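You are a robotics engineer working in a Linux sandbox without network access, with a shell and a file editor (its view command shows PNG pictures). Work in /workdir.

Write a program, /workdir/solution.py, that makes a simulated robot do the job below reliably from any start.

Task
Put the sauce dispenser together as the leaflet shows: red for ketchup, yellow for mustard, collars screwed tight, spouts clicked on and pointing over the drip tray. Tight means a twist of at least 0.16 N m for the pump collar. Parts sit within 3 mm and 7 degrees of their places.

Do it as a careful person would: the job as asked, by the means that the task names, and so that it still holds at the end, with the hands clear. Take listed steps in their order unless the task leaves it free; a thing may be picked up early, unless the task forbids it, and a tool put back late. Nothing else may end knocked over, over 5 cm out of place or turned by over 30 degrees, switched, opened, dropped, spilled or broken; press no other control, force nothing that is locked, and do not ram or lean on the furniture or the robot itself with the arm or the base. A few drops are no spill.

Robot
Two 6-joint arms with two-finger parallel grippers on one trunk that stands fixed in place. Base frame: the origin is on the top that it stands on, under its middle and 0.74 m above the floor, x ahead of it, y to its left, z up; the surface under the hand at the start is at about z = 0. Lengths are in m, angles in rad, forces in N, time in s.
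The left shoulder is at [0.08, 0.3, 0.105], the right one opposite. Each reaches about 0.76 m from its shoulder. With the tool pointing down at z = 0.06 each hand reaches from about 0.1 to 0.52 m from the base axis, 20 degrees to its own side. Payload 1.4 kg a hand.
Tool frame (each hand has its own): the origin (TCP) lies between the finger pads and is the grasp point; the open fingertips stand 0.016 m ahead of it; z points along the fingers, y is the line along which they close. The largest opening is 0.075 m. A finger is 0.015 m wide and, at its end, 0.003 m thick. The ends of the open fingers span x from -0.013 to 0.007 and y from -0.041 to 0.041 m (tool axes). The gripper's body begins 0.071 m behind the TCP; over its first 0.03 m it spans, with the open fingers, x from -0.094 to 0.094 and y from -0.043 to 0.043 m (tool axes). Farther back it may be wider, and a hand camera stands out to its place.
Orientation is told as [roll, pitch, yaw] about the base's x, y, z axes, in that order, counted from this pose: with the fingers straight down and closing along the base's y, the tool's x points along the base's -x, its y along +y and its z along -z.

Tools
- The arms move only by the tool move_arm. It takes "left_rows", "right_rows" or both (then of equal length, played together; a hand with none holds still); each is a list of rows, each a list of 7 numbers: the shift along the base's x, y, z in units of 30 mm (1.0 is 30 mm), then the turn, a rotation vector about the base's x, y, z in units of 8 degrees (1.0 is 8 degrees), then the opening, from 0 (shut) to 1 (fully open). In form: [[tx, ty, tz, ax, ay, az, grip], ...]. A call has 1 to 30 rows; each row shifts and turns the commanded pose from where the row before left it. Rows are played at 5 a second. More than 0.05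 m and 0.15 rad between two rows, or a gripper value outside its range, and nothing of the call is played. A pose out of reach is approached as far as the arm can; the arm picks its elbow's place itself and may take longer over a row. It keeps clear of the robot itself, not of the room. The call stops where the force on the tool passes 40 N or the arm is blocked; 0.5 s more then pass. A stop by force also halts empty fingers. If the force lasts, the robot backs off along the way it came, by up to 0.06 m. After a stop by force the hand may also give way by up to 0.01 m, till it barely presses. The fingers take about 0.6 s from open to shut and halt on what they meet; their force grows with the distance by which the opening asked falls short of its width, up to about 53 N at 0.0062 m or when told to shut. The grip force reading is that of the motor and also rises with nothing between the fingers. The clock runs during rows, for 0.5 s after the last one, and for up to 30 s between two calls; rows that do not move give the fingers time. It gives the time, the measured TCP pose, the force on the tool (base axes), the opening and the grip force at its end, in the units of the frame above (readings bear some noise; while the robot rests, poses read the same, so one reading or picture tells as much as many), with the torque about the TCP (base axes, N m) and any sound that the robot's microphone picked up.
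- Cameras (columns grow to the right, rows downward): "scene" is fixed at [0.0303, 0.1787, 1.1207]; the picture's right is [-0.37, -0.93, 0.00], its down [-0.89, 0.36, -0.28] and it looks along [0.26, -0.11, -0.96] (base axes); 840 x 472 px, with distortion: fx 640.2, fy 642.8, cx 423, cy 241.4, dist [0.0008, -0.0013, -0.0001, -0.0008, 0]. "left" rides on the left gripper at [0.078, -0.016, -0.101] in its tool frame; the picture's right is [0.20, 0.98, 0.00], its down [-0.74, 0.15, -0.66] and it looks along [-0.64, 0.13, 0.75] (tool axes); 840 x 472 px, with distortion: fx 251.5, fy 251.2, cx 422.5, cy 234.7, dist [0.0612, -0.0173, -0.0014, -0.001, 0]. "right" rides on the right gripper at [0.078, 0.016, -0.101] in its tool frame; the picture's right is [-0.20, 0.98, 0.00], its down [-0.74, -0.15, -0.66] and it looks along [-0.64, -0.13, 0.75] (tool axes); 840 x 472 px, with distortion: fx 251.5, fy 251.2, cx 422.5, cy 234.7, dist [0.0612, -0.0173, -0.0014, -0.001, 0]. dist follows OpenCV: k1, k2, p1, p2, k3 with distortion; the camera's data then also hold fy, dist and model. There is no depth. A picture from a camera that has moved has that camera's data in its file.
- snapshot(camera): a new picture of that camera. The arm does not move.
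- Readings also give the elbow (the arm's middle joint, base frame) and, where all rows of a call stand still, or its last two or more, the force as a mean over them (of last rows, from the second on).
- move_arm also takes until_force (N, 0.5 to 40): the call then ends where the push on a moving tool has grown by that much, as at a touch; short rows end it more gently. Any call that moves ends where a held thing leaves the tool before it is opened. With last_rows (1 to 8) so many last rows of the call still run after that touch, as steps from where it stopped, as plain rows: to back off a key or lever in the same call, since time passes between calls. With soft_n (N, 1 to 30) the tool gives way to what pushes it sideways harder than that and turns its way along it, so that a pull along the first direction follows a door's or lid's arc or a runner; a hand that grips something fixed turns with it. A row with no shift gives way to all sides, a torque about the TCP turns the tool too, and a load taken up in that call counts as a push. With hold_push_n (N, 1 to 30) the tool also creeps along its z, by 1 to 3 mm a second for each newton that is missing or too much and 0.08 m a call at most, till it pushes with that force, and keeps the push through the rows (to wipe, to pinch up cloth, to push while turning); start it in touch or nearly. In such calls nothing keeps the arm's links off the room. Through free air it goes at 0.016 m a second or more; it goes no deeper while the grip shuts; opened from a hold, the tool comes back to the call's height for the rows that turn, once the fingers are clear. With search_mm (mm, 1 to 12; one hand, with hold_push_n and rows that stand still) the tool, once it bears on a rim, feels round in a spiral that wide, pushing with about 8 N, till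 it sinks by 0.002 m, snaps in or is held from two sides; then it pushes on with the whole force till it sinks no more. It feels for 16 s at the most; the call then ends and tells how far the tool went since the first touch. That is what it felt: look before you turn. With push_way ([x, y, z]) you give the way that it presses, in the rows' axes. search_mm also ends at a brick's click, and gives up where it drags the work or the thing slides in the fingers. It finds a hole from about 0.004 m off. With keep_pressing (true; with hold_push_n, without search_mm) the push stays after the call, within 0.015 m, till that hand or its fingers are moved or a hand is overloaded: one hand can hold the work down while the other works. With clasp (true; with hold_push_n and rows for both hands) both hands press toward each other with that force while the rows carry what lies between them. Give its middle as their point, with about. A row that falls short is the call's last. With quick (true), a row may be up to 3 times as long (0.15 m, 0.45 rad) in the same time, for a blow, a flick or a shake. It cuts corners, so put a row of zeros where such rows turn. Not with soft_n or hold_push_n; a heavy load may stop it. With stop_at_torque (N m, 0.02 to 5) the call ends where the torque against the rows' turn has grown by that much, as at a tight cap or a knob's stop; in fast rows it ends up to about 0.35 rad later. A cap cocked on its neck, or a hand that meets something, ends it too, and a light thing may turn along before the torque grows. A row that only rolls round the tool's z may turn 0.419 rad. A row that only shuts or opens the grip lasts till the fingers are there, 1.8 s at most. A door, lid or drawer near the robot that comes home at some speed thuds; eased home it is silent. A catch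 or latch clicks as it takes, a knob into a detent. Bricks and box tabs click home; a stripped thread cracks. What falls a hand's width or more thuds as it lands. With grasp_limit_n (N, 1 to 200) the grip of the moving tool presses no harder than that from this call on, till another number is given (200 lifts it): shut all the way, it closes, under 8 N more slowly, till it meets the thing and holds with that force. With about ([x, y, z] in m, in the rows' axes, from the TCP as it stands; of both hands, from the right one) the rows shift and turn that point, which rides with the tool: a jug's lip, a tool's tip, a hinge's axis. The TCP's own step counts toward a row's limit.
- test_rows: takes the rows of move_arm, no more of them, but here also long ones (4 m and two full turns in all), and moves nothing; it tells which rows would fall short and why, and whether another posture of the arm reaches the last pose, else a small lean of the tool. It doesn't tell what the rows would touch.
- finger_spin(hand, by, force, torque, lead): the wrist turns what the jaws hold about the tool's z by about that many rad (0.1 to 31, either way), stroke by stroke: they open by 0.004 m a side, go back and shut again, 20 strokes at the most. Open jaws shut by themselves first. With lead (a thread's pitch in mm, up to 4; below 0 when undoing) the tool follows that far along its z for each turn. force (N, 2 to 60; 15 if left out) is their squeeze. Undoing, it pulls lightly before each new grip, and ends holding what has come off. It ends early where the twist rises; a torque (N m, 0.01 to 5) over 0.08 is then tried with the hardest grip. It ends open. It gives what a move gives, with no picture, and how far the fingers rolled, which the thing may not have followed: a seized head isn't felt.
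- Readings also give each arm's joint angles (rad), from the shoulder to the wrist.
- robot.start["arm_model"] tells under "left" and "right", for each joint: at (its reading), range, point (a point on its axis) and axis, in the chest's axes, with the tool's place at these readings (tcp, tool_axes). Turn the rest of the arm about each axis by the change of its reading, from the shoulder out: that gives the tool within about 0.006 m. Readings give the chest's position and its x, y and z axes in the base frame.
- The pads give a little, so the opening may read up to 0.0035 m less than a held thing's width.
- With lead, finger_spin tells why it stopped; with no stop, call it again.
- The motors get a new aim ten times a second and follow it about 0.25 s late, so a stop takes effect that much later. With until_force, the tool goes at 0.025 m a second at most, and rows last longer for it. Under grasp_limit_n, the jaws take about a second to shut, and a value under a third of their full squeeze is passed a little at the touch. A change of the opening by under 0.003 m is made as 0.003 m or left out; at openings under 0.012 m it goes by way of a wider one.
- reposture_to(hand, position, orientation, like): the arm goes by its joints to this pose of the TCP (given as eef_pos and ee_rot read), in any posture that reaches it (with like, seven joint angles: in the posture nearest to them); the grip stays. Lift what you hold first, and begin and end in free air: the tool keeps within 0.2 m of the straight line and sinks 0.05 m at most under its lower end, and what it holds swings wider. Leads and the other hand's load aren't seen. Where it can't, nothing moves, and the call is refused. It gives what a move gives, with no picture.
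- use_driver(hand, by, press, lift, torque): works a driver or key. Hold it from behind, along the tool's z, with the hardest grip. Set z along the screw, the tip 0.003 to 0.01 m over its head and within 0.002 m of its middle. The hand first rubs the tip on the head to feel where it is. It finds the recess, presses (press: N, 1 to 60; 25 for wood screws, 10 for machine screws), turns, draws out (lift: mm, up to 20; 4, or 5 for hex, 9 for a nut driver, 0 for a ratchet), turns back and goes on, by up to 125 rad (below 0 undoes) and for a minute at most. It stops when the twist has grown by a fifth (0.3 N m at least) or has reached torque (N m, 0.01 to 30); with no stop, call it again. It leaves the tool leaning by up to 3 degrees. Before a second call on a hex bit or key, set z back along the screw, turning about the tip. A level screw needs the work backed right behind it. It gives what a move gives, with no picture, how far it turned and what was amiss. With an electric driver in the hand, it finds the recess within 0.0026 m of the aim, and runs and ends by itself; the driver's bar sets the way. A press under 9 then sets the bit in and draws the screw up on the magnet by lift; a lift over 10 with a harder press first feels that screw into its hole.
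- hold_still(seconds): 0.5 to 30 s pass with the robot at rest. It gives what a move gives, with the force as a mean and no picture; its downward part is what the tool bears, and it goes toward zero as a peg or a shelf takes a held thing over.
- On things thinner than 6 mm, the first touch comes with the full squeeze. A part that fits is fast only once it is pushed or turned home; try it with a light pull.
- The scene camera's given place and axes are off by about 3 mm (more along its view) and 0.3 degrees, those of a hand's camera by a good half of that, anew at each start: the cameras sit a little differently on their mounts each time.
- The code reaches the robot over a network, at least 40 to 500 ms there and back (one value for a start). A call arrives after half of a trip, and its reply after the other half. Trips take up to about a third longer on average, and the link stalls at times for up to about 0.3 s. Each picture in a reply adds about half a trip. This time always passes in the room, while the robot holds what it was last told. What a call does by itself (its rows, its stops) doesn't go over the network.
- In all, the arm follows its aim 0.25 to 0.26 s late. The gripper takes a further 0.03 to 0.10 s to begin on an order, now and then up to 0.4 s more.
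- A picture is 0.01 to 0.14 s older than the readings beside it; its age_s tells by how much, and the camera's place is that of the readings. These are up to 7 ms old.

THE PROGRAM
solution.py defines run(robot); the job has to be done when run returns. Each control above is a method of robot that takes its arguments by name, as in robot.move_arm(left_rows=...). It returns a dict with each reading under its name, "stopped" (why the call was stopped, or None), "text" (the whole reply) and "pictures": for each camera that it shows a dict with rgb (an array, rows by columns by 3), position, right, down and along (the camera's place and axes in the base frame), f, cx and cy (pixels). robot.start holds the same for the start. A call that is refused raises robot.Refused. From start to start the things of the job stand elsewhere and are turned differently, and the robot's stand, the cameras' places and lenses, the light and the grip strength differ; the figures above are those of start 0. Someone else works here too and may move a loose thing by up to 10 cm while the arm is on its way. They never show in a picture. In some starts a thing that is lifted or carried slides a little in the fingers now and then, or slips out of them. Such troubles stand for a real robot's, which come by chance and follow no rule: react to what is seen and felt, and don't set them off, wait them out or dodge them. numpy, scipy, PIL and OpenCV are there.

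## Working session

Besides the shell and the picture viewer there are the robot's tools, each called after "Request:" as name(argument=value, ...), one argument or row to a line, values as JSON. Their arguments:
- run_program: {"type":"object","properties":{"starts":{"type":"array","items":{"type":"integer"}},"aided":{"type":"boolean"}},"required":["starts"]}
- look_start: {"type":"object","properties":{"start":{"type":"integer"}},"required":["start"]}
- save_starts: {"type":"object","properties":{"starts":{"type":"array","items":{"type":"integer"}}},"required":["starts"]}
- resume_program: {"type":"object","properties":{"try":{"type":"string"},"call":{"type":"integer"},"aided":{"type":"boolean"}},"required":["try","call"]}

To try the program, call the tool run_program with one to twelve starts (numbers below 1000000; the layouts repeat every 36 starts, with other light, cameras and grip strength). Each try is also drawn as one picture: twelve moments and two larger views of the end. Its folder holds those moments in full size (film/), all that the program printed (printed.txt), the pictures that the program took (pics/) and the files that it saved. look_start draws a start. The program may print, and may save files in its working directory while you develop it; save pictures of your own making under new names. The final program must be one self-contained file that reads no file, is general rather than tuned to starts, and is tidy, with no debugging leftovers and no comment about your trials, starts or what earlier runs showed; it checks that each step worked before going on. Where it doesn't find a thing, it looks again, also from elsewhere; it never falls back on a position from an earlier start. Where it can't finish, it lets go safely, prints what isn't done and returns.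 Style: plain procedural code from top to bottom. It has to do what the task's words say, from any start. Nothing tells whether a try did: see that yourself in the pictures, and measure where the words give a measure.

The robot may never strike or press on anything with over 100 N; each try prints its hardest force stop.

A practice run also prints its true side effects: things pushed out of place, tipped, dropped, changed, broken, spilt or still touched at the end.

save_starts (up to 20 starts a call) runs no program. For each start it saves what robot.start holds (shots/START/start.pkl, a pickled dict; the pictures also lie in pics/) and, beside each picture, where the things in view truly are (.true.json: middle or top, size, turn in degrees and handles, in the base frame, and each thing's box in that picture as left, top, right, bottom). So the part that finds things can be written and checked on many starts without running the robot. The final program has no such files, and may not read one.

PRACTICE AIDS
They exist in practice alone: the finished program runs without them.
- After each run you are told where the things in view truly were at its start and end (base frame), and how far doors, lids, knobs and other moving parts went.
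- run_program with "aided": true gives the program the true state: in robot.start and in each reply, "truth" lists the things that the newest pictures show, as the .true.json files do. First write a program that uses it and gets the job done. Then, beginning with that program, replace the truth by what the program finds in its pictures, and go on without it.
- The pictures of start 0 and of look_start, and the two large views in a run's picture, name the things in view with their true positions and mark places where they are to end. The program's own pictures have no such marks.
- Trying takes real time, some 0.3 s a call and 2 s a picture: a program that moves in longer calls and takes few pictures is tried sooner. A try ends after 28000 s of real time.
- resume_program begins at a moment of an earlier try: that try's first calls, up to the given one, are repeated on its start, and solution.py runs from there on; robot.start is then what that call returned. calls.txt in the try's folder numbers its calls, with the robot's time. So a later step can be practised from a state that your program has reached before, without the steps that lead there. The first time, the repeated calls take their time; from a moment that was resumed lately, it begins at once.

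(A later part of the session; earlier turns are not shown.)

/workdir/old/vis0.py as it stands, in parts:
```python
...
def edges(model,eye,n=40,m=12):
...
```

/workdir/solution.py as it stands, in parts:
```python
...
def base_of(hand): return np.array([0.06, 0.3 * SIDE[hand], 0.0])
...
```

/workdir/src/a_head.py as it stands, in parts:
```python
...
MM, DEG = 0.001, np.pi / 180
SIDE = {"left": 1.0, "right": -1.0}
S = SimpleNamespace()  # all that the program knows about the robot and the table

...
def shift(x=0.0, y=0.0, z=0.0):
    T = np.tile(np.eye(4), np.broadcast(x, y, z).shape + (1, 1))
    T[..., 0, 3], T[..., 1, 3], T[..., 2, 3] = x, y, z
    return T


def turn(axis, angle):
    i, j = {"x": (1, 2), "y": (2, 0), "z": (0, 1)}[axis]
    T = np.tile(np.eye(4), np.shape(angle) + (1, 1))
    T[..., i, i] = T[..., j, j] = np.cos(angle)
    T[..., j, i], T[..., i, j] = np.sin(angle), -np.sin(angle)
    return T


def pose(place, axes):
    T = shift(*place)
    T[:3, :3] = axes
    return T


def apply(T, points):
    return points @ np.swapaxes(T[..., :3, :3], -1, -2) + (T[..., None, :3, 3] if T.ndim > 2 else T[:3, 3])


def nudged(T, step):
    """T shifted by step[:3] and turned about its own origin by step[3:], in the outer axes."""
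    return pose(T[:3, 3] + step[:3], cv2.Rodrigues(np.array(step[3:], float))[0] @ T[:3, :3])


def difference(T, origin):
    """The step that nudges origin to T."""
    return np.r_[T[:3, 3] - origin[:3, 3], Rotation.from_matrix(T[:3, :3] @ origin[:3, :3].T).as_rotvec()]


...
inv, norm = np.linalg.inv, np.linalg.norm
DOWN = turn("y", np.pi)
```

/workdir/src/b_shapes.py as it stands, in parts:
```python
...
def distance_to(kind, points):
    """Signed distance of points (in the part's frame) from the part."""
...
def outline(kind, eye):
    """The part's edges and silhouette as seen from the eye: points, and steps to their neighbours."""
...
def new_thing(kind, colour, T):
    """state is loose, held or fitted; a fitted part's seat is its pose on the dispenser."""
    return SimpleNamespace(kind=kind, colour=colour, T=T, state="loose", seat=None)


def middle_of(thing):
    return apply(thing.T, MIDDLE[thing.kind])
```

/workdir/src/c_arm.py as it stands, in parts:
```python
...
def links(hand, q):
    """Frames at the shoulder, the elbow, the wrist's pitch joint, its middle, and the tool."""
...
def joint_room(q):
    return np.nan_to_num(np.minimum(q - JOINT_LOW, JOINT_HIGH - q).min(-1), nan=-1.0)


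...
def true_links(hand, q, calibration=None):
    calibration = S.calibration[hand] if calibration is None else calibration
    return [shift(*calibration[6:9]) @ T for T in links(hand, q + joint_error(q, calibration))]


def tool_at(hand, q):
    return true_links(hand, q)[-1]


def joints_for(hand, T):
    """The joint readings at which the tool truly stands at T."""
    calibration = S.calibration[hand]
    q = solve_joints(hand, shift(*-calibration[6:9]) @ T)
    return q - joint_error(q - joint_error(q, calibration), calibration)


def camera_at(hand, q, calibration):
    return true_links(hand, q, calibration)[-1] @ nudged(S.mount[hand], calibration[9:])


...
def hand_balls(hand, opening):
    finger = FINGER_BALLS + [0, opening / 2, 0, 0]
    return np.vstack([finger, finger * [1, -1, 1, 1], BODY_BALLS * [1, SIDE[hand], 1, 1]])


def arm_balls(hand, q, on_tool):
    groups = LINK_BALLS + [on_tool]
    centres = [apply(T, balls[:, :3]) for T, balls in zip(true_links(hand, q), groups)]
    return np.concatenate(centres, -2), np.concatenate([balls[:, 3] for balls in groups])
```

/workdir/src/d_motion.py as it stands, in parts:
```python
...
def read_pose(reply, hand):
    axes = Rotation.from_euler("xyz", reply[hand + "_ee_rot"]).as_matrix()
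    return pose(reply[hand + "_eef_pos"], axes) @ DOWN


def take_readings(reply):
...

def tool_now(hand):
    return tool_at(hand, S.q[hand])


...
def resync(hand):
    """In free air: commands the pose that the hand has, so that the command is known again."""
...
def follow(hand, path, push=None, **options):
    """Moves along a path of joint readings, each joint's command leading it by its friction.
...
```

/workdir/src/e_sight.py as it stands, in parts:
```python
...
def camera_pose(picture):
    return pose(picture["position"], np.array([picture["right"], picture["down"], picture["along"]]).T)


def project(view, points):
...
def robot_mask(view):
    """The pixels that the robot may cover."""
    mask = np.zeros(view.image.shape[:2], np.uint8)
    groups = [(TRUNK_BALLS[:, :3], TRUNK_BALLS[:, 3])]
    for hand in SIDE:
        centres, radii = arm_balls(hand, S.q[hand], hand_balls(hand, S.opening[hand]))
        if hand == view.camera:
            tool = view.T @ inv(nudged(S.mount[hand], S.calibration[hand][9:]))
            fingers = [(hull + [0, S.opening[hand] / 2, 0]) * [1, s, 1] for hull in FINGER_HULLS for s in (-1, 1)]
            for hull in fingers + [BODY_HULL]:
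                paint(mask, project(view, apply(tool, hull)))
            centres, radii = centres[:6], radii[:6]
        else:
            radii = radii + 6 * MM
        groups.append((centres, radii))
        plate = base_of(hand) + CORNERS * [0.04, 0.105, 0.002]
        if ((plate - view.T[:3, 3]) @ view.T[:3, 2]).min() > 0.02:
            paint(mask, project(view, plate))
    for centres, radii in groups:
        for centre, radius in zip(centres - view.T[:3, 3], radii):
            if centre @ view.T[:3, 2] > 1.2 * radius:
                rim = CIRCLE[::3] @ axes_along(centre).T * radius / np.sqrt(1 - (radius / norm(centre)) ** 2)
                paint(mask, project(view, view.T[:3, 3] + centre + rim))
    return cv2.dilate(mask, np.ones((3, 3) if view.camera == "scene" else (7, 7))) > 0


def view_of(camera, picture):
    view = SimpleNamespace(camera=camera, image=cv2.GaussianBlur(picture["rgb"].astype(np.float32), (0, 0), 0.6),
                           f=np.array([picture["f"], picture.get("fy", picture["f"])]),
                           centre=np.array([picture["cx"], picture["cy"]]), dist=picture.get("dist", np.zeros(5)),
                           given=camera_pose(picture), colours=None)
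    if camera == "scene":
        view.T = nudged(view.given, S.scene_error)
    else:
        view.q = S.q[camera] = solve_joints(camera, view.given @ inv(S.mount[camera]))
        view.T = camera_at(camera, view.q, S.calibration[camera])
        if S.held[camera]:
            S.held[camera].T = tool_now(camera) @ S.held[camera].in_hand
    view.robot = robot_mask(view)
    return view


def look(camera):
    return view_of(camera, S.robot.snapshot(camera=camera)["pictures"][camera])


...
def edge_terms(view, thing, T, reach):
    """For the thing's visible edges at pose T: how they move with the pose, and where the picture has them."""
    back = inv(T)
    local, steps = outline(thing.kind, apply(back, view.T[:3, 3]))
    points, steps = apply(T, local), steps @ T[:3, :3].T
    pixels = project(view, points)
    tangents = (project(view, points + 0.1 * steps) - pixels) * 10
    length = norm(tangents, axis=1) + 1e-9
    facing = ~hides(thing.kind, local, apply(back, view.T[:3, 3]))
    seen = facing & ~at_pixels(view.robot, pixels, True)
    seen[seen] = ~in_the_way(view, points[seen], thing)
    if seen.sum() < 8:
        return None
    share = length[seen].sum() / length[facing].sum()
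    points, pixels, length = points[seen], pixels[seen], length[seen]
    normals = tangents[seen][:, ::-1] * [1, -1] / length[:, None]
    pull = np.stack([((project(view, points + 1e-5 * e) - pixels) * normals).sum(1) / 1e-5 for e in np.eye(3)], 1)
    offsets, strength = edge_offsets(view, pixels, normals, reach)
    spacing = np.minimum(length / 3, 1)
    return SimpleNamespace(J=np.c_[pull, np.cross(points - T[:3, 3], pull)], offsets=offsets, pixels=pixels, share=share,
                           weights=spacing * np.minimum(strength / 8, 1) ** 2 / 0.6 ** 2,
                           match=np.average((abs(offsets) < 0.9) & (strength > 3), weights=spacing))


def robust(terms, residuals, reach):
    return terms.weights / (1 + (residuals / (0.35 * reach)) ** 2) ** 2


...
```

View /workdir/v/a.png

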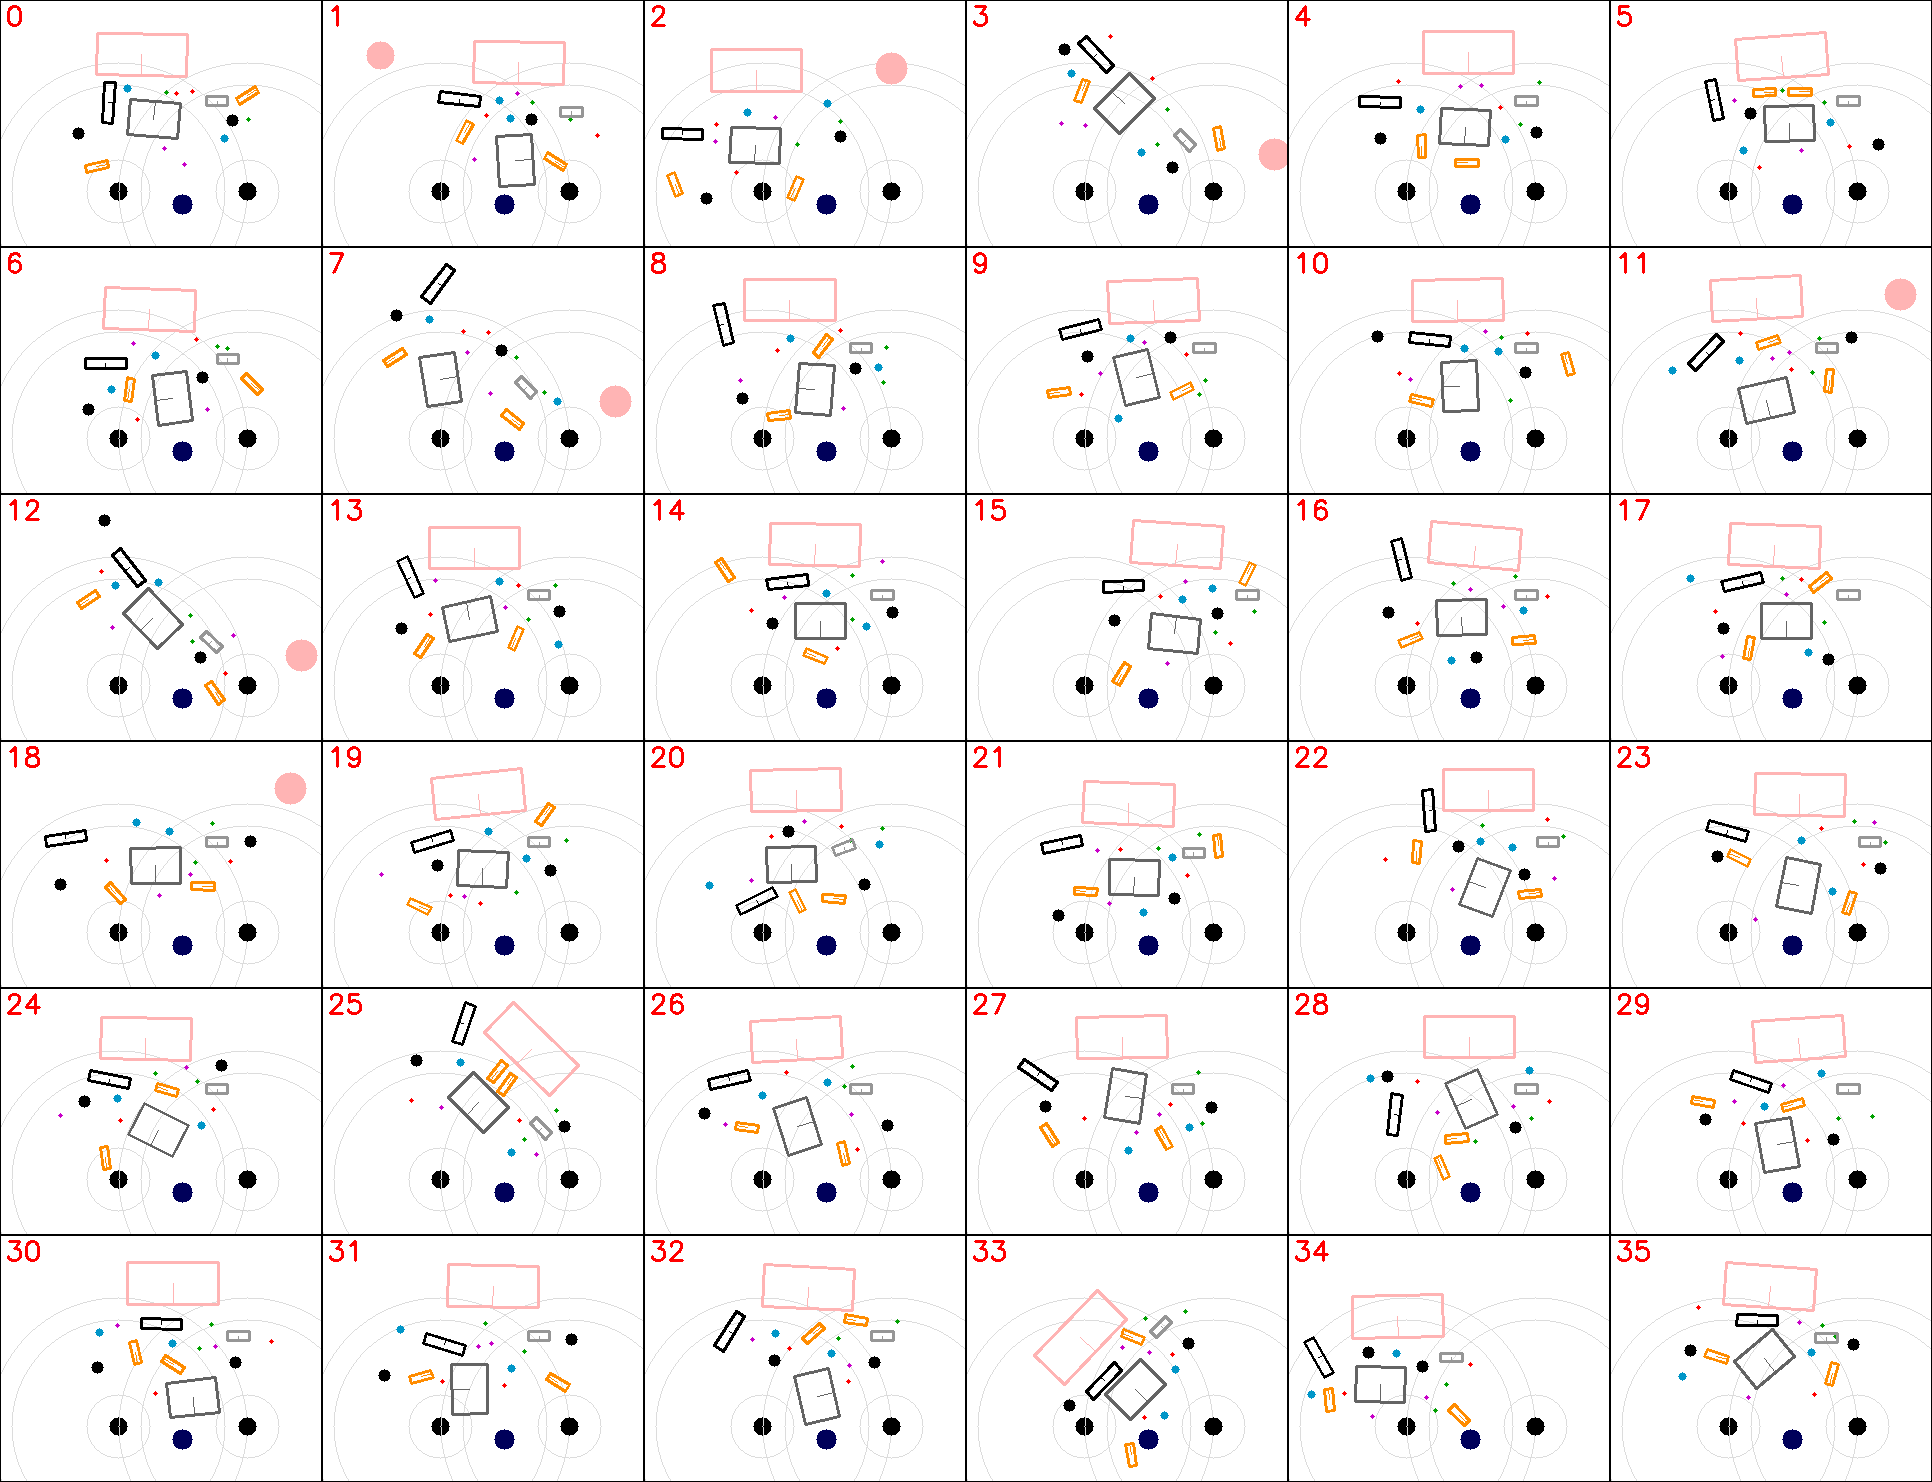

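```bash
cd /workdir; cat > src/f_plan.py <<'EOF'


# ---------------------------------------------------------------- keeping clear

CELL, MAP_CORNER, MAP_SIZE = 0.01, np.array([-0.5, -1.2]), (170, 240)
FOREIGN_HEIGHT = 0.29  # how high anything that is no part of the job is taken to be
SURFACE_BALLS = {kind: np.insert(outline(kind, np.array([1, 0.3, 0.5]))[0][::5], 3, 2 * MM, axis=1) for kind in SHAPES}


def on_map(layer, points):
    cell = np.clip(np.round((points[..., :2] - MAP_CORNER) / CELL).astype(int), 0, np.subtract(MAP_SIZE, 1))
    return layer[cell[..., 0], cell[..., 1]]


def gap_to_things(centres, radii, skip=None):
    """For each ball, the gap to the nearest thing on the table; gaps over 6 cm aren't told apart."""
    radii = np.broadcast_to(radii, centres.shape[:-1])
    gap = np.maximum(on_map(S.room, centres), centres[..., 2] - FOREIGN_HEIGHT) - radii
    for thing in S.things:
        near = norm(centres - middle_of(thing), axis=-1) < RADIUS[thing.kind] + radii + 0.06
        if thing is not skip and thing.state != "held" and near.any():
            gap[near] = np.minimum(gap[near], distance_to(thing.kind, apply(inv(thing.T), centres[near])) - radii[near])
    return np.minimum(gap, 0.06)


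def gap_between(centres, radii, others, other_radii):
    squares = (centres ** 2).sum(-1)[..., None] - 2 * centres @ np.swapaxes(others, -1, -2) + (others ** 2).sum(-1)[..., None, :]
    return (np.sqrt(np.maximum(squares, 0)) - radii[:, None] - other_radii).min((-1, -2))


def clearance(hand, q, opening, skip=None, other_arm=False, load=True):
    """For each row of joint readings, the least gap between the arm (with what it holds) and all else."""
    on_tool, held = hand_balls(hand, opening), S.held[hand]
    on_tool[2 * len(FINGER_BALLS):, 3] += 3 * MM
    if held and load:
        on_tool = np.vstack([on_tool, np.c_[apply(held.in_hand, SURFACE_BALLS[held.kind][:, :3]), SURFACE_BALLS[held.kind][:, 3]]])
    centres, radii = arm_balls(hand, q, on_tool)
    gap = gap_between(centres[:, ARM_BALL_COUNT:], radii[ARM_BALL_COUNT:], centres[:, :6], radii[:6])
    centres, radii = centres[:, 2:], radii[2:]
    gap = np.minimum(gap, gap_between(centres, radii, TRUNK_BALLS[:, :3], TRUNK_BALLS[:, 3] + 8 * MM))
    if other_arm:
        other = OTHER[hand]
        gap = np.minimum(gap, gap_between(centres, radii + 15 * MM, *arm_balls(other, S.q[other], hand_balls(other, FULL_OPENING))))
    return np.minimum(gap, np.minimum(centres[..., 2] - radii + 2 * MM, gap_to_things(centres, radii, skip)).min(1))


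def leg(a, b):
    return np.linspace(a, b, int(abs((b - a) * [1.5, 1.5, 1, 0.7, 0.6, 0.4]).max() / 0.04) + 2)


def find_path(hand, goal):
    """Joint readings that lead to the goal through free air, or None."""
    start = S.q[hand]
    ends = np.array([start, goal])
    places, gaps = tool_at(hand, ends)[:, :3, 3], clearance(hand, ends, S.opening[hand], other_arm=True)
    lifts = np.array([[0, 0, 0, 0], [0, -0.15, 0, 0], [0, -0.2, 0.15, 0], [0, -0.35, 0, 0], [0, -0.45, 0.35, 0], [0, -0.6, 0, 0],
                      [0, 0, -0.3, 0], [0, -0.2, -0.4, 0], [0, -0.8, 0.4, 0], [0, -1, 0.3, 0], [0, -1.3, 0.6, 0]])
    outs, ins = (np.clip(np.vstack([q + np.pad(lifts, ((0, 0), (0, 2))), np.r_[q[0], TUCKED[1:]]]), np.minimum(JOINT_LOW + 0.05, q),
                         np.maximum(JOINT_HIGH - 0.05, q)) for q in ends)
    pairs = sorted(((a, b) for a in outs for b in ins), key=lambda p: norm(p[0] - start) + norm(p[1] - p[0]) + norm(goal - p[1]))
    for margin in (30 * MM, 15 * MM):
        checked = {}

        def free(a, b):
            key = a.tobytes() + b.tobytes()
            if key not in checked:
                path = leg(a, b)
                away = norm(tool_at(hand, path)[:, None, :3, 3] - places, axis=2)
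                needed = np.minimum(margin, (gaps - 3 * MM + away * margin / 0.12).min(1))
                checked[key] = (clearance(hand, path, S.opening[hand], other_arm=True) >= needed).all()
            return checked[key]

        for a, b in pairs:
            if free(start, a) and free(b, goal) and free(a, b):
                return [a, b, goal]
    return None


def travel(hand, goal):
    """Takes the arm to the given joint readings, round what is in the way."""
    if not S.synced[hand]:
        resync(hand)
    corners_of_path = find_path(hand, goal)
    if corners_of_path is None:
        return False
    path, before = [], S.q[hand]
    for q in corners_of_path:
        if norm(q - before) > 1e-6:
            path += [before + (q - before) * share for share in (0.06, 0.94, 1)]
            before = q
    return not path or follow(hand, path)


TUCKED = np.array([0, -0.75, 1.75, 1.2, 0, 0])


def park(hand, swings=(0.9, 0.5, 1.3, 0, -0.4)):
    """Folds the arm up, out of the other one's and the scene camera's way."""
    for swing in swings:
        goal = TUCKED + [swing * SIDE[hand], 0, 0, 0, 0, 0]
        if abs(S.q[hand] - goal).max() < 0.1:
            return True
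        if clearance(hand, goal[None], S.opening[hand], other_arm=True)[0] > 30 * MM and travel(hand, goal):
            return True
    return False
EOF
cat > src/h_calib.py <<'EOF'


# ---------------------------------------------------------------- calibrating the arms

def landmarks():
    return [t for t in S.things if t.state == "loose" and t.kind != "spring"]


def tool_error(hand, q, calibration):
    return true_links(hand, q, calibration)[-1][:3, 3] - links(hand, q)[-1][:3, 3]


def guess_wrist(hand, views):
    """Tries the wrist's joint offsets on a grid, for those that lay the map best over the pictures' edges."""
    samples = []
    for view in views:
        terms = [edge_terms(view, thing, thing.T, 2) for thing in landmarks()]
        terms = [t for t in terms if t]
        if terms:
            dx, dy = (cv2.Sobel(view.image, -1, *d) / 8 for d in ((1, 0), (0, 1)))
            maps = [cv2.GaussianBlur(np.minimum(norm(dx * np.cos(a) + dy * np.sin(a), axis=2), 8), (0, 0), 3) for a in np.arange(4) * np.pi / 4]
            maps = np.array([m - across for m, across in zip(maps, maps[2:] + maps[:2])])
            points, normals, spacing = (np.concatenate([getattr(t, name) for t in terms])[::2] for name in ("points", "normals", "spacing"))
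            samples.append((view, maps, points, np.round(np.arctan2(normals[:, 1], normals[:, 0]) * 4 / np.pi).astype(int) % 4, spacing))

    def calibration_for(offsets):
        calibration = np.r_[0, 0, 0, offsets, np.zeros(9)]
        calibration[6:9] = -tool_error(hand, S.home[hand], calibration)
        return calibration

    def merit(calibration):
        total = 0
        for view, maps, points, bins, spacing in samples:
            view.T = camera_at(hand, view.q, calibration)
            x, y = np.clip(project(view, points), 0, np.array(maps.shape[:0:-1]) - 1).astype(int).T
            total += maps[bins, y, x] @ spacing
        return total

    best = np.zeros(3)
    for steps in (np.arange(-7.5, 7.6, 1.5), np.arange(-1, 1.1, 0.5)):
        grid = best + np.array(np.meshgrid(steps, steps, steps)).reshape(3, -1).T * DEG
        best = max(grid, key=lambda offsets: merit(calibration_for(offsets)))
    return calibration_for(best)


def adjust_all(views, reaches):
    """Fits the arms, the scene camera and the things' places to all pictures together.

    Gives for each picture the share of the expected edges that it confirms.
    """
    things = landmarks()
    first = {"left": 0, "right": 15, "scene": 30, "things": 36, "views": 36 + 3 * len(things)}
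    doubt = np.r_[ARM_DOUBT, ARM_DOUBT, [4 * MM] * 3, [0.3 * DEG] * 3, [10 * MM, 10 * MM, 5 * DEG] * len(things),
                  ([0.5 * MM] * 3 + [0.15 * DEG] * 3) * len(views)]
    belief = np.diag(doubt ** -2.0)
    for hand in SIDE:  # at the start, the tool is about where it is read
        J = np.zeros((3, len(doubt)))
        J[:, first[hand]:first[hand] + 15] = np.array([tool_error(hand, S.home[hand], e) - tool_error(hand, S.home[hand], 0 * e)
                                                       for e in np.eye(15) * 1e-5]).T / 1e-5
        belief += J.T @ J / (4 * MM) ** 2
    x = np.zeros(len(doubt))
    x[:36] = np.r_[S.calibration["left"], S.calibration["right"], S.scene_error]
    before = [thing.T for thing in things]

    def camera(k, x):
        view, at = views[k], first[views[k].camera]
        if view.camera == "scene":
            return nudged(view.given, x[at:at + 6])
        return nudged(camera_at(view.camera, view.q, x[at:at + 15]), x[first["views"] + 6 * k:][:6])

    for reach in reaches:
        blocks, matches = [], []
        for k, view in enumerate(views):
            view.T = camera(k, x)
            columns = np.r_[first[view.camera] + np.arange(6 if view.camera == "scene" else 15), first["views"] + 6 * k + np.arange(6)]
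            moves = np.array([difference(camera(k, x + 1e-5 * (np.arange(len(x)) == c)), view.T) for c in columns]).T / 1e-5
            within = min(reach, 3) if view.camera == "scene" else reach
            found = [(n, edge_terms(view, thing, thing.T, within)) for n, thing in enumerate(things)]
            found = [(n, terms) for n, terms in found if terms]
            for n, terms in found:
                lever = things[n].T[:3, 3] - view.T[:3, 3]
                J = -terms.J @ np.vstack([moves[:3] + np.cross(moves[3:].T, lever).T, moves[3:]])
                blocks.append((terms, within, np.c_[J, terms.J[:, [0, 1, 5]]], np.r_[columns, first["things"] + 3 * n + np.arange(3)]))
            matches.append(sum(t.match * t.spacing.sum() for _, t in found) / (1 + sum(t.spacing.sum() for _, t in found)))
        step = np.zeros(len(x))
        for _ in range(4):
            H, g = belief.copy(), -belief @ x
            for terms, within, J, columns in blocks:
                weighted = J.T * robust(terms, terms.offsets - J @ step[columns], within) * 0.3
                H[np.ix_(columns, columns)] += weighted @ J
                g[columns] += weighted @ terms.offsets
            step = np.linalg.solve(H, g)
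        x += step
        for n, thing in enumerate(things):
            dx, dy, spin = x[first["things"] + 3 * n:][:3]
            thing.T = nudged(before[n], np.array([dx, dy, 0, 0, 0, spin]))
    S.calibration, S.scene_error = {"left": x[:15], "right": x[15:30]}, x[30:36]
    return matches


def lookouts(hand, target):
    """Joint readings from which the hand's camera sees the target from above, in varied postures."""
    toward = target[:2] - base_of(hand)[:2]
    near = np.clip(norm(toward) - 0.16, 0.14, 0.4)
    for swing, out, height, tilt, roll in ((0, 0, 0.25, 20, 0), (0.45, 0.08, 0.22, 25, -55), (-0.45, 0.08, 0.22, 25, 55),
                                           (0.15, 0.12, 0.22, 30, -10), (-0.3, -0.05, 0.2, 10, 10), (0.5, 0, 0.2, 15, 0),
                                           (0, -0.08, 0.3, 30, 30), (0.2, -0.1, 0.26, 20, -30)):
        swung = shift(*base_of(hand)) @ turn("z", np.arctan2(toward[1], toward[0]) + swing * SIDE[hand])
        T = swung @ shift(max(near + out, 0.14), 0, height) @ turn("y", -(tilt + np.arange(0, 25, 5)) * DEG) @ DOWN @ turn("z", -roll * SIDE[hand] * DEG)
        q = joints_for(hand, T)
        q = q[joint_room(q) > 0.08]
        if len(q) and clearance(hand, q[:1], FULL_OPENING)[0] > 35 * MM:
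            yield q[0]


def calibrate(scene_views):
    views = list(scene_views)
    for hand in SIDE:
        own = []
        for q in lookouts(hand, middle_of(S.dispenser)):
            if len(own) < 5 and travel(hand, q):
                own.append(look(hand))
        park(hand)
        S.calibration[hand] = guess_wrist(hand, own)
        views += own
    matches = adjust_all(views, (10, 7, 5, 3, 2, 2))
    log("calibration", np.round(matches, 2), {h: (np.round(c[:6] / DEG, 2), np.round(c[6:12] / MM, 1)) for h, c in S.calibration.items()})  #DEV
    return views
EOF
python - <<'EOF'
import re
p='/workdir/src/e_sight.py'; s=open(p).read()
s=s.replace("offsets=offsets, pixels=pixels, share=share,\n","offsets=offsets, pixels=pixels, share=share,\n                           points=points, normals=normals, spacing=spacing,\n")
open(p,'w').write(s)
p='/workdir/src/a_head.py'; s=open(p).read()
s=s.replace('SIDE = {"left": 1.0, "right": -1.0}\n','SIDE, OTHER = {"left": 1.0, "right": -1.0}, {"left": "right", "right": "left"}\n')
open(p,'w').write(s)
p='/workdir/src/d_motion.py'; s=open(p).read()
s=s.replace('''def tool_now(hand):''','''def begin(robot):
    S.robot, S.heard, S.things, S.scene_error = robot, 0, [], np.zeros(6)
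    S.room = np.ones(MAP_SIZE, np.float32)
    S.q, S.opening, S.held, S.synced = {}, {}, dict.fromkeys(SIDE), dict.fromkeys(SIDE, False)
    S.grip = dict.fromkeys(SIDE, 1.0)
    S.push = {hand: np.zeros(6) for hand in SIDE}
    S.calibration = {hand: np.zeros(15) for hand in SIDE}
    take_readings(robot.start)
    S.home, S.command = dict(S.q), dict(S.q)
    S.mount = {hand: inv(read_pose(robot.start, hand)) @ camera_pose(robot.start["pictures"][hand]) for hand in SIDE}


def tool_now(hand):''',1)
open(p,'w').write(s)
p='/workdir/src/e_sight.py'; s=open(p).read()
s=s.replace('''    return pose(picture["position"], np.array([picture["right"], picture["down"], picture["along"]]).T)''','''    axes = np.array([picture["right"], picture["down"], picture["along"]]).T
    return pose(picture["position"], Rotation.from_matrix(axes).as_matrix())''')
open(p,'w').write(s)
EOF
cat > dev.py <<'EOF'


# ================================================================ DEV
import sys as _sys, pickle as _pickle, copy as _copy, time as _time, traceback as _tb, os as _os
np.set_printoptions(precision=3, suppress=True, linewidth=200)
D = SimpleNamespace(calls=[], truth={}, out=None, views=[], n=0, t0=_time.process_time())
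KIND = {'sauce dispenser': 'dispenser', 'drip tray': 'tray', 'pump barrel': 'barrel', 'valve ball': 'ball', 'pump spring': 'spring',
        'pump plunger': 'plunger', 'pump collar': 'collar', 'pump spout': 'spout', 'ball rest': 'rest'}


def log(*a):
    print(f"[{D.n} {getattr(S, 'reply', {}).get('time', 0):.0f}s]", *a, file=D.out or _sys.stdout, flush=True)


class Rec:
    def __init__(self, robot):
        self.r, self.start, self.Refused = robot, robot.start, robot.Refused
        D.calls.append(('start', {}, robot.start))
        D.truth = robot.start.get('truth')

    def __getattr__(self, name):
        def call(**kw):
            try:
                r = getattr(self.r, name)(**kw)
            except self.Refused as e:
                log('REFUSED', name, e); D.calls.append((name, kw, str(e)))
                raise
            D.n += 1
            std = ('time', 'left_', 'right_', 'chest', 'left joints', 'right joints', 'truth')
            note = ' | '.join(l for l in r['text'].split('\n') if not l.startswith(std))
            if name != 'snapshot' and (note or r['stopped']):
                log('  NOTE', name, r['stopped'], note[:400])
            if r.get('truth') and name == 'snapshot':
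                D.truth = r['truth']
            slim = dict(r)
            if r.get('pictures'):
                slim['pictures'] = {c: {k: (v if k != 'rgb' else D.n) for k, v in p.items()} for c, p in r['pictures'].items()}
            D.calls.append((name, kw, slim))
            return r
        return call


def true_things(truth=None):
    out = []
    for t in truth or D.truth or []:
        if t['name'] in KIND:
            k = KIND[t['name']]
            T = shift(*t['centre'][:2], t['foot_top_z'][0]) @ turn('z', t['yaw'] * DEG)
            out.append((k, T @ shift(y=0.035) if k == 'spout' else T, t))
    return out


def truth_of(thing):
    c = [(norm(np.array(t['centre']) - middle_of(thing)), T, t) for k, T, t in true_things() if k == thing.kind]
    return min(c, key=lambda x: x[0])[2] if c else None


def brief(t):
    return t and (t['name'], t['centre'], t['yaw'], t['tilt'], t['foot_top_z'])


def mark(tag, view):
    """Keeps the program's belief at a picture, for drawing it later."""
    D.views.append(dict(tag=tag, n=D.n, camera=view.camera, T=view.T.copy(), f=view.f, centre=view.centre, dist=view.dist,
                        things=_copy.deepcopy(S.things), q=dict(S.q), opening=dict(S.opening), calibration=dict(S.calibration),
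                        truth=D.truth))


def truth_map(view):
    S.things = []
    for k, T, t in true_things():
        colour = None
        if k in ('plunger', 'spout'):
            colour = 'red' if sum(x.kind == k for x in S.things) == 0 else 'yellow'
        S.things.append(new_thing(k, colour, T))
    S.dispenser = next(t for t in S.things if t.kind == 'dispenser')
    cells = np.stack(np.meshgrid(*[np.arange(n) * CELL + c for n, c in zip(MAP_SIZE, MAP_CORNER)], indexing='ij'), -1)
    free = np.ones(MAP_SIZE, np.uint8)
    for t in D.truth:
        if t['name'] not in KIND:
            p = (cells - t['centre'][:2]) @ turn('z', t['yaw'] * DEG)[:2, :2]
            free[(abs(p) < np.array(t['size'][:2]) / 2).all(-1)] = 0
    S.room = cv2.distanceTransform(free, cv2.DIST_L2, 5) * CELL


_run = run


def run(robot):
    replay = hasattr(robot, 'replay')
    D.out = None if replay else open('dbg.txt', 'w')
    try:
        _run(Rec(robot))
    except Exception:
        log(_tb.format_exc())
        if not replay:
            print(_tb.format_exc()[-600:])
    log('cpu', round(_time.process_time() - D.t0))
    _pickle.dump(dict(calls=D.calls, views=D.views), open('/tmp/replay.pkl' if replay else 'log.pkl', 'wb'))
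EOF
cat > build.py <<'EOF'
"""build.py final | dev [extra files]"""
import sys,glob
def source(dev,extra=()):
    s=''.join(open(f).read() for f in sorted(glob.glob('/workdir/src/*.py')))
    if not dev: return ''.join(l for l in s.splitlines(True) if '#DEV' not in l)
    return s+''.join('\n\n'+open(f).read() for f in extra)+open('/workdir/dev.py').read()
if __name__=='__main__':
    s=source(sys.argv[1]=='dev',sys.argv[2:]); compile(s,'solution.py','exec')
    open('/workdir/solution.py','w').write(s); print(len(s.splitlines()),'lines')
EOF
cat > exp.py <<'EOF'
def run(robot):
    begin(robot)
    truth_map(None)
    for h in SIDE:
        log(h, 'q', S.q[h], S.reply[h+'_joint angles'])
        resync(h); log(h,'after resync',S.q[h]-S.command[h])
        log('park', park(h), S.q[h]-S.command[h])
    v=look('scene'); mark('scene',v)
    for k,T,t in true_things(): log(brief(t))
    truth=[t.T.copy() for t in S.things]
    views=calibrate([v])
    for t,T in zip(S.things,truth): log(t.kind,difference(t.T,T)[[0,1]]/MM)
    log(S.scene_error[:3]/MM,S.scene_error[3:]/DEG)
    for v in views: mark('cal',v); D.views[-1]['n']=v.n
EOF
python - <<'EOF'
p='/workdir/src/e_sight.py'; s=open(p).read()
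s=s.replace("    view.robot = robot_mask(view)\n","    view.robot = robot_mask(view)\n    view.n = D.n  #DEV\n")
open(p,'w').write(s)
EOF
python build.py dev exp.py
```

```text
953 lines
```

Request:
run_program(
  starts=[4,0],
  aided=true,
)

```text
start 4: the program ran to its end; ended at 38 s after 27 calls; force stops 0; side effects: none; picture: runs/007_start4/film.png
truly, at the start (base frame, m): sauce dispenser middle [0.359, 0.026, 0.052], turned -93.0 degrees; drip tray middle [0.475, 0.422, 0.011], turned -91.0 degrees; pump barrel middle [0.441, 0.235, 0.049], turned -127.0 degrees; valve ball middle [0.373, -0.232, 0.01], turned -28.0 degrees; pump spring middle [0.549, 0.047, 0.02], turned -149.0 degrees; pump plunger middle [0.45, -0.137, 0.04], turned 153.0 degrees; pump barrel middle [0.299, -0.163, 0.049], turned 106.0 degrees; valve ball middle [0.566, -0.321, 0.01], turned 70.0 degrees; pump spring middle [0.554, -0.049, 0.02], turned 123.0 degrees; pump plunger middle [0.572, 0.335, 0.04], turned -34.0 degrees; pump collar middle [0.308, 0.418, 0.02], turned -39.0 degrees; pump spout middle [0.27, 0.228, 0.015], turned -89.0 degrees; pump collar middle [0.336, -0.305, 0.02], turned 110.0 degrees; pump spout middle [0.193, 0.017, 0.015], turned 180.0 degrees; ball rest middle [0.48, -0.26, 0.007], turned -90.0 degrees; leaflet middle [0.705, 0.012, 0.133], turned -90.0 degrees
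truly, at the end (base frame, m): sauce dispenser middle [0.359, 0.026, 0.052], turned -93.0 degrees; drip tray middle [0.475, 0.422, 0.011], turned -91.0 degrees; pump barrel middle [0.441, 0.235, 0.049], turned -127.0 degrees; valve ball middle [0.373, -0.232, 0.01], turned -28.0 degrees; pump spring middle [0.549, 0.047, 0.02], turned -149.0 degrees; pump plunger middle [0.45, -0.137, 0.04], turned 153.0 degrees; pump barrel middle [0.299, -0.163, 0.049], turned 106.0 degrees; valve ball middle [0.566, -0.321, 0.01], turned 70.0 degrees; pump spring middle [0.554, -0.049, 0.02], turned 123.0 degrees; pump plunger middle [0.572, 0.335, 0.04], turned -34.0 degrees; pump collar middle [0.308, 0.418, 0.02], turned -39.0 degrees; pump spout middle [0.27, 0.228, 0.015], turned -89.0 degrees; pump collar middle [0.336, -0.305, 0.02], turned 110.0 degrees; pump spout middle [0.193, 0.017, 0.015], turned 180.0 degrees
[0 0s] left q [-0.009  0.426  1.334  1.369 -0.021  0.018] [0.009, 0.424, 0.0, 1.335, 1.37, 1.55, 0.017]
[1 1s] left after resync [-0.    -0.001  0.002 -0.002 -0.001  0.   ]
[2 4s] park True [-0.013  0.002 -0.021  0.034  0.026  0.013]
[2 4s] right q [ 0.01   0.447  1.29   1.409  0.016 -0.017] [0.01, 0.445, 0.0, 1.292, 1.41, 1.555, 0.017]
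[3 4s] right after resync [ 0.001 -0.     0.    -0.     0.    -0.001]
[4 7s] park True [ 0.03   0.009 -0.028  0.038 -0.003 -0.008]
[5 7s] ('sauce dispenser', [0.359, 0.026, 0.052], -93.0, 0, [0.0, 0.104])
[5 7s] ('drip tray', [0.475, 0.422, 0.011], -91.0, 0, [0.0, 0.022])
[5 7s] ('pump barrel', [0.441, 0.235, 0.049], -127.0, 0, [0.0, 0.097])
[5 7s] ('valve ball', [0.373, -0.232, 0.01], -28.0, 0, [0.0, 0.019])
[5 7s] ('pump spring', [0.549, 0.047, 0.02], -149.0, 0, [0.0, 0.04])
[5 7s] ('pump plunger', [0.45, -0.137, 0.04], 153.0, 0, [0.0, 0.08])
[5 7s] ('pump barrel', [0.299, -0.163, 0.049], 106.0, 0, [0.0, 0.097])
[5 7s] ('valve ball', [0.566, -0.321, 0.01], 70.0, 0, [0.0, 0.019])
[5 7s] ('pump spring', [0.554, -0.049, 0.02], 123.0, 0, [0.0, 0.04])
[5 7s] ('pump plunger', [0.572, 0.335, 0.04], -34.0, 0, [0.0, 0.08])
[5 7s] ('pump collar', [0.308, 0.418, 0.02], -39.0, 0, [0.0, 0.04])
[5 7s] ('pump spout', [0.27, 0.228, 0.015], -89.0, 0, [0.0, 0.03])
[5 7s] ('pump collar', [0.336, -0.305, 0.02], 110.0, 0, [0.0, 0.04])
[5 7s] ('pump spout', [0.193, 0.017, 0.015], 180.0, 0, [0.0, 0.03])
[27 38s] calibration [0.8  0.76 0.84 0.79 0.76 0.74 0.83 0.78 0.8  0.79 0.79] {'left': (array([ 0.08, -0.21, -0.14, -0.57,  1.42, -1.25]), array([-4.2, -5.8,  0.7, -1. , -0.2, -0.7])), 'right': (array([-0.54, -0.6 , -0.05,  2.49,  0.11, -1.31]), array([ 7.3,  2.8, -4.4, -2.1,  0.3, -0.8]))}
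[27 38s] dispenser [0.949 0.022]
[27 38s] tray [2.849 0.282]
[27 38s] barrel [ 1.391 -0.218]
[27 38s] ball [-1.229  5.442]
[27 38s] spring [0. 0.]
[27 38s] plunger [-0.032 -0.069]
[27 38s] barrel [0.839 0.172]
[27 38s] ball [-1.386  0.009]
[27 38s] spring [0. 0.]
[27 38s] plunger [ 1.645 -0.694]
[27 38s] collar [2.112 1.552]
[27 38s] spout [1.93  1.212]
[27 38s] collar [ 0.48  -0.309]
[27 38s] spout [ 0.778 -0.238]
[27 38s] rest [-0.125 -0.093]
[27 38s] [ 2.364 -1.412  4.484] [0.061 0.083 0.276]
[27 38s] cpu 9

start 0: the program ran to its end; ended at 27 s after 17 calls; force stops 0; side effects: none; picture: runs/007_start0/film.png
truly, at the start (base frame, m): sauce dispenser middle [0.396, 0.134, 0.052], turned 85.0 degrees; drip tray middle [0.473, 0.344, 0.011], turned -3.0 degrees; pump barrel middle [0.54, 0.259, 0.049], turned -147.0 degrees; valve ball middle [0.519, 0.075, 0.01], turned -111.0 degrees; pump spring middle [0.258, 0.087, 0.02], turned -92.0 degrees; pump plunger middle [0.524, -0.046, 0.04], turned 95.0 degrees; pump barrel middle [0.305, -0.194, 0.049], turned 51.0 degrees; valve ball middle [0.395, -0.306, 0.01], turned -9.0 degrees; pump spring middle [0.187, -0.01, 0.02], turned 145.0 degrees; pump plunger middle [0.517, 0.028, 0.04], turned 177.0 degrees; pump collar middle [0.331, 0.485, 0.02], turned -11.0 degrees; pump spout middle [0.174, 0.399, 0.015], turned 13.0 degrees; pump collar middle [0.388, -0.233, 0.02], turned -86.0 degrees; pump spout middle [0.507, -0.301, 0.015], turned 32.0 degrees; ball rest middle [0.48, -0.16, 0.007], turned -90.0 degrees; leaflet middle [0.695, 0.19, 0.133], turned -91.0 degrees
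truly, at the end (base frame, m): sauce dispenser middle [0.396, 0.134, 0.052], turned 85.0 degrees; drip tray middle [0.473, 0.344, 0.011], turned -3.0 degrees; pump barrel middle [0.54, 0.259, 0.049], turned -147.0 degrees; valve ball middle [0.519, 0.075, 0.01], turned -111.0 degrees; pump spring middle [0.258, 0.087, 0.02], turned -92.0 degrees; pump plunger middle [0.524, -0.046, 0.04], turned 95.0 degrees; pump barrel middle [0.305, -0.194, 0.049], turned 51.0 degrees; valve ball middle [0.395, -0.306, 0.01], turned -9.0 degrees; pump spring middle [0.187, -0.01, 0.02], turned 145.0 degrees; pump plunger middle [0.517, 0.028, 0.04], turned 177.0 degrees; pump collar middle [0.331, 0.485, 0.02], turned -11.0 degrees; pump spout middle [0.174, 0.399, 0.015], turned 13.0 degrees; pump collar middle [0.388, -0.233, 0.02], turned -86.0 degrees; pump spout middle [0.507, -0.301, 0.015], turned 32.0 degrees
, 0.431, 0.0, 1.323, 1.393, 1.55, 0.021]
[1 1s] left after resync [-0.     0.    -0.    -0.    -0.001 -0.001]
[2 4s] park True [-0.002  0.008 -0.015  0.027  0.026  0.015]
[2 4s] right q [ 0.01   0.446  1.288  1.408  0.019 -0.015] [0.01, 0.443, 0.0, 1.292, 1.408, 1.552, 0.016]
[3 5s] right after resync [0. 0. 0. 0. 0. 0.]
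[4 8s] park True [ 0.022  0.007 -0.011  0.025 -0.033 -0.017]
[5 8s] ('sauce dispenser', [0.396, 0.134, 0.052], 85.0, 0, [0.0, 0.104])
[5 8s] ('drip tray', [0.473, 0.344, 0.011], -3.0, 0, [0.0, 0.022])
[5 8s] ('pump barrel', [0.54, 0.259, 0.049], -147.0, 0, [0.0, 0.097])
[5 8s] ('valve ball', [0.519, 0.075, 0.01], -111.0, 0, [0.0, 0.019])
[5 8s] ('pump spring', [0.258, 0.087, 0.02], -92.0, 0, [0.0, 0.04])
[5 8s] ('pump plunger', [0.524, -0.046, 0.04], 95.0, 0, [0.0, 0.08])
[5 8s] ('pump barrel', [0.305, -0.194, 0.049], 51.0, 0, [0.0, 0.097])
[5 8s] ('valve ball', [0.395, -0.306, 0.01], -9.0, 0, [0.0, 0.019])
[5 8s] ('pump spring', [0.187, -0.01, 0.02], 145.0, 0, [0.0, 0.04])
[5 8s] ('pump plunger', [0.517, 0.028, 0.04], 177.0, 0, [0.0, 0.08])
[5 8s] ('pump collar', [0.331, 0.485, 0.02], -11.0, 0, [0.0, 0.04])
[5 8s] ('pump spout', [0.174, 0.399, 0.015], 13.0, 0, [0.0, 0.03])
[5 8s] ('pump collar', [0.388, -0.233, 0.02], -86.0, 0, [0.0, 0.04])
[5 8s] ('pump spout', [0.507, -0.301, 0.015], 32.0, 0, [0.0, 0.03])
[16 25s] REFUSED move_arm row 13 steps farther than a row can; nothing moved
[16 25s] Traceback (most recent call last):
  File "solution.py", line 947, in run
    _run(Rec(robot))
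    ~~~~^^^^^^^^^^^^
  File "solution.py", line 851, in run
    views=calibrate([v])
  File "solution.py", line 831, in calibrate
    if len(own) < 5 and travel(hand, q):
                        ~~~~~~^^^^^^^^^
  File "solution.py", line 696, in travel
    return not path or follow(hand, path)
                       ~~~~~~^^^^^^^^^^^^
  File "solution.py", line 413, in follow
    return send(hand, commands, **options)
  File "solution.py", line 378, in send
    take_readings(S.robot.move_arm(**{hand + "_rows": rows[k:k + 30]}, **options))
                  ~~~~~~~~~~~~~~~~^^^^^^^^^^^^^^^^^^^^^^^^^^^^^^^^^^^^^^^^^^^^^^^
  File "solution.py", line 878, in call
    r = getattr(self.r, name)(**kw)
           ~~~~~~~~~~~~^^
Refused: row 13 steps farther than a row can; nothing moved

[16 25s] cpu 3
```

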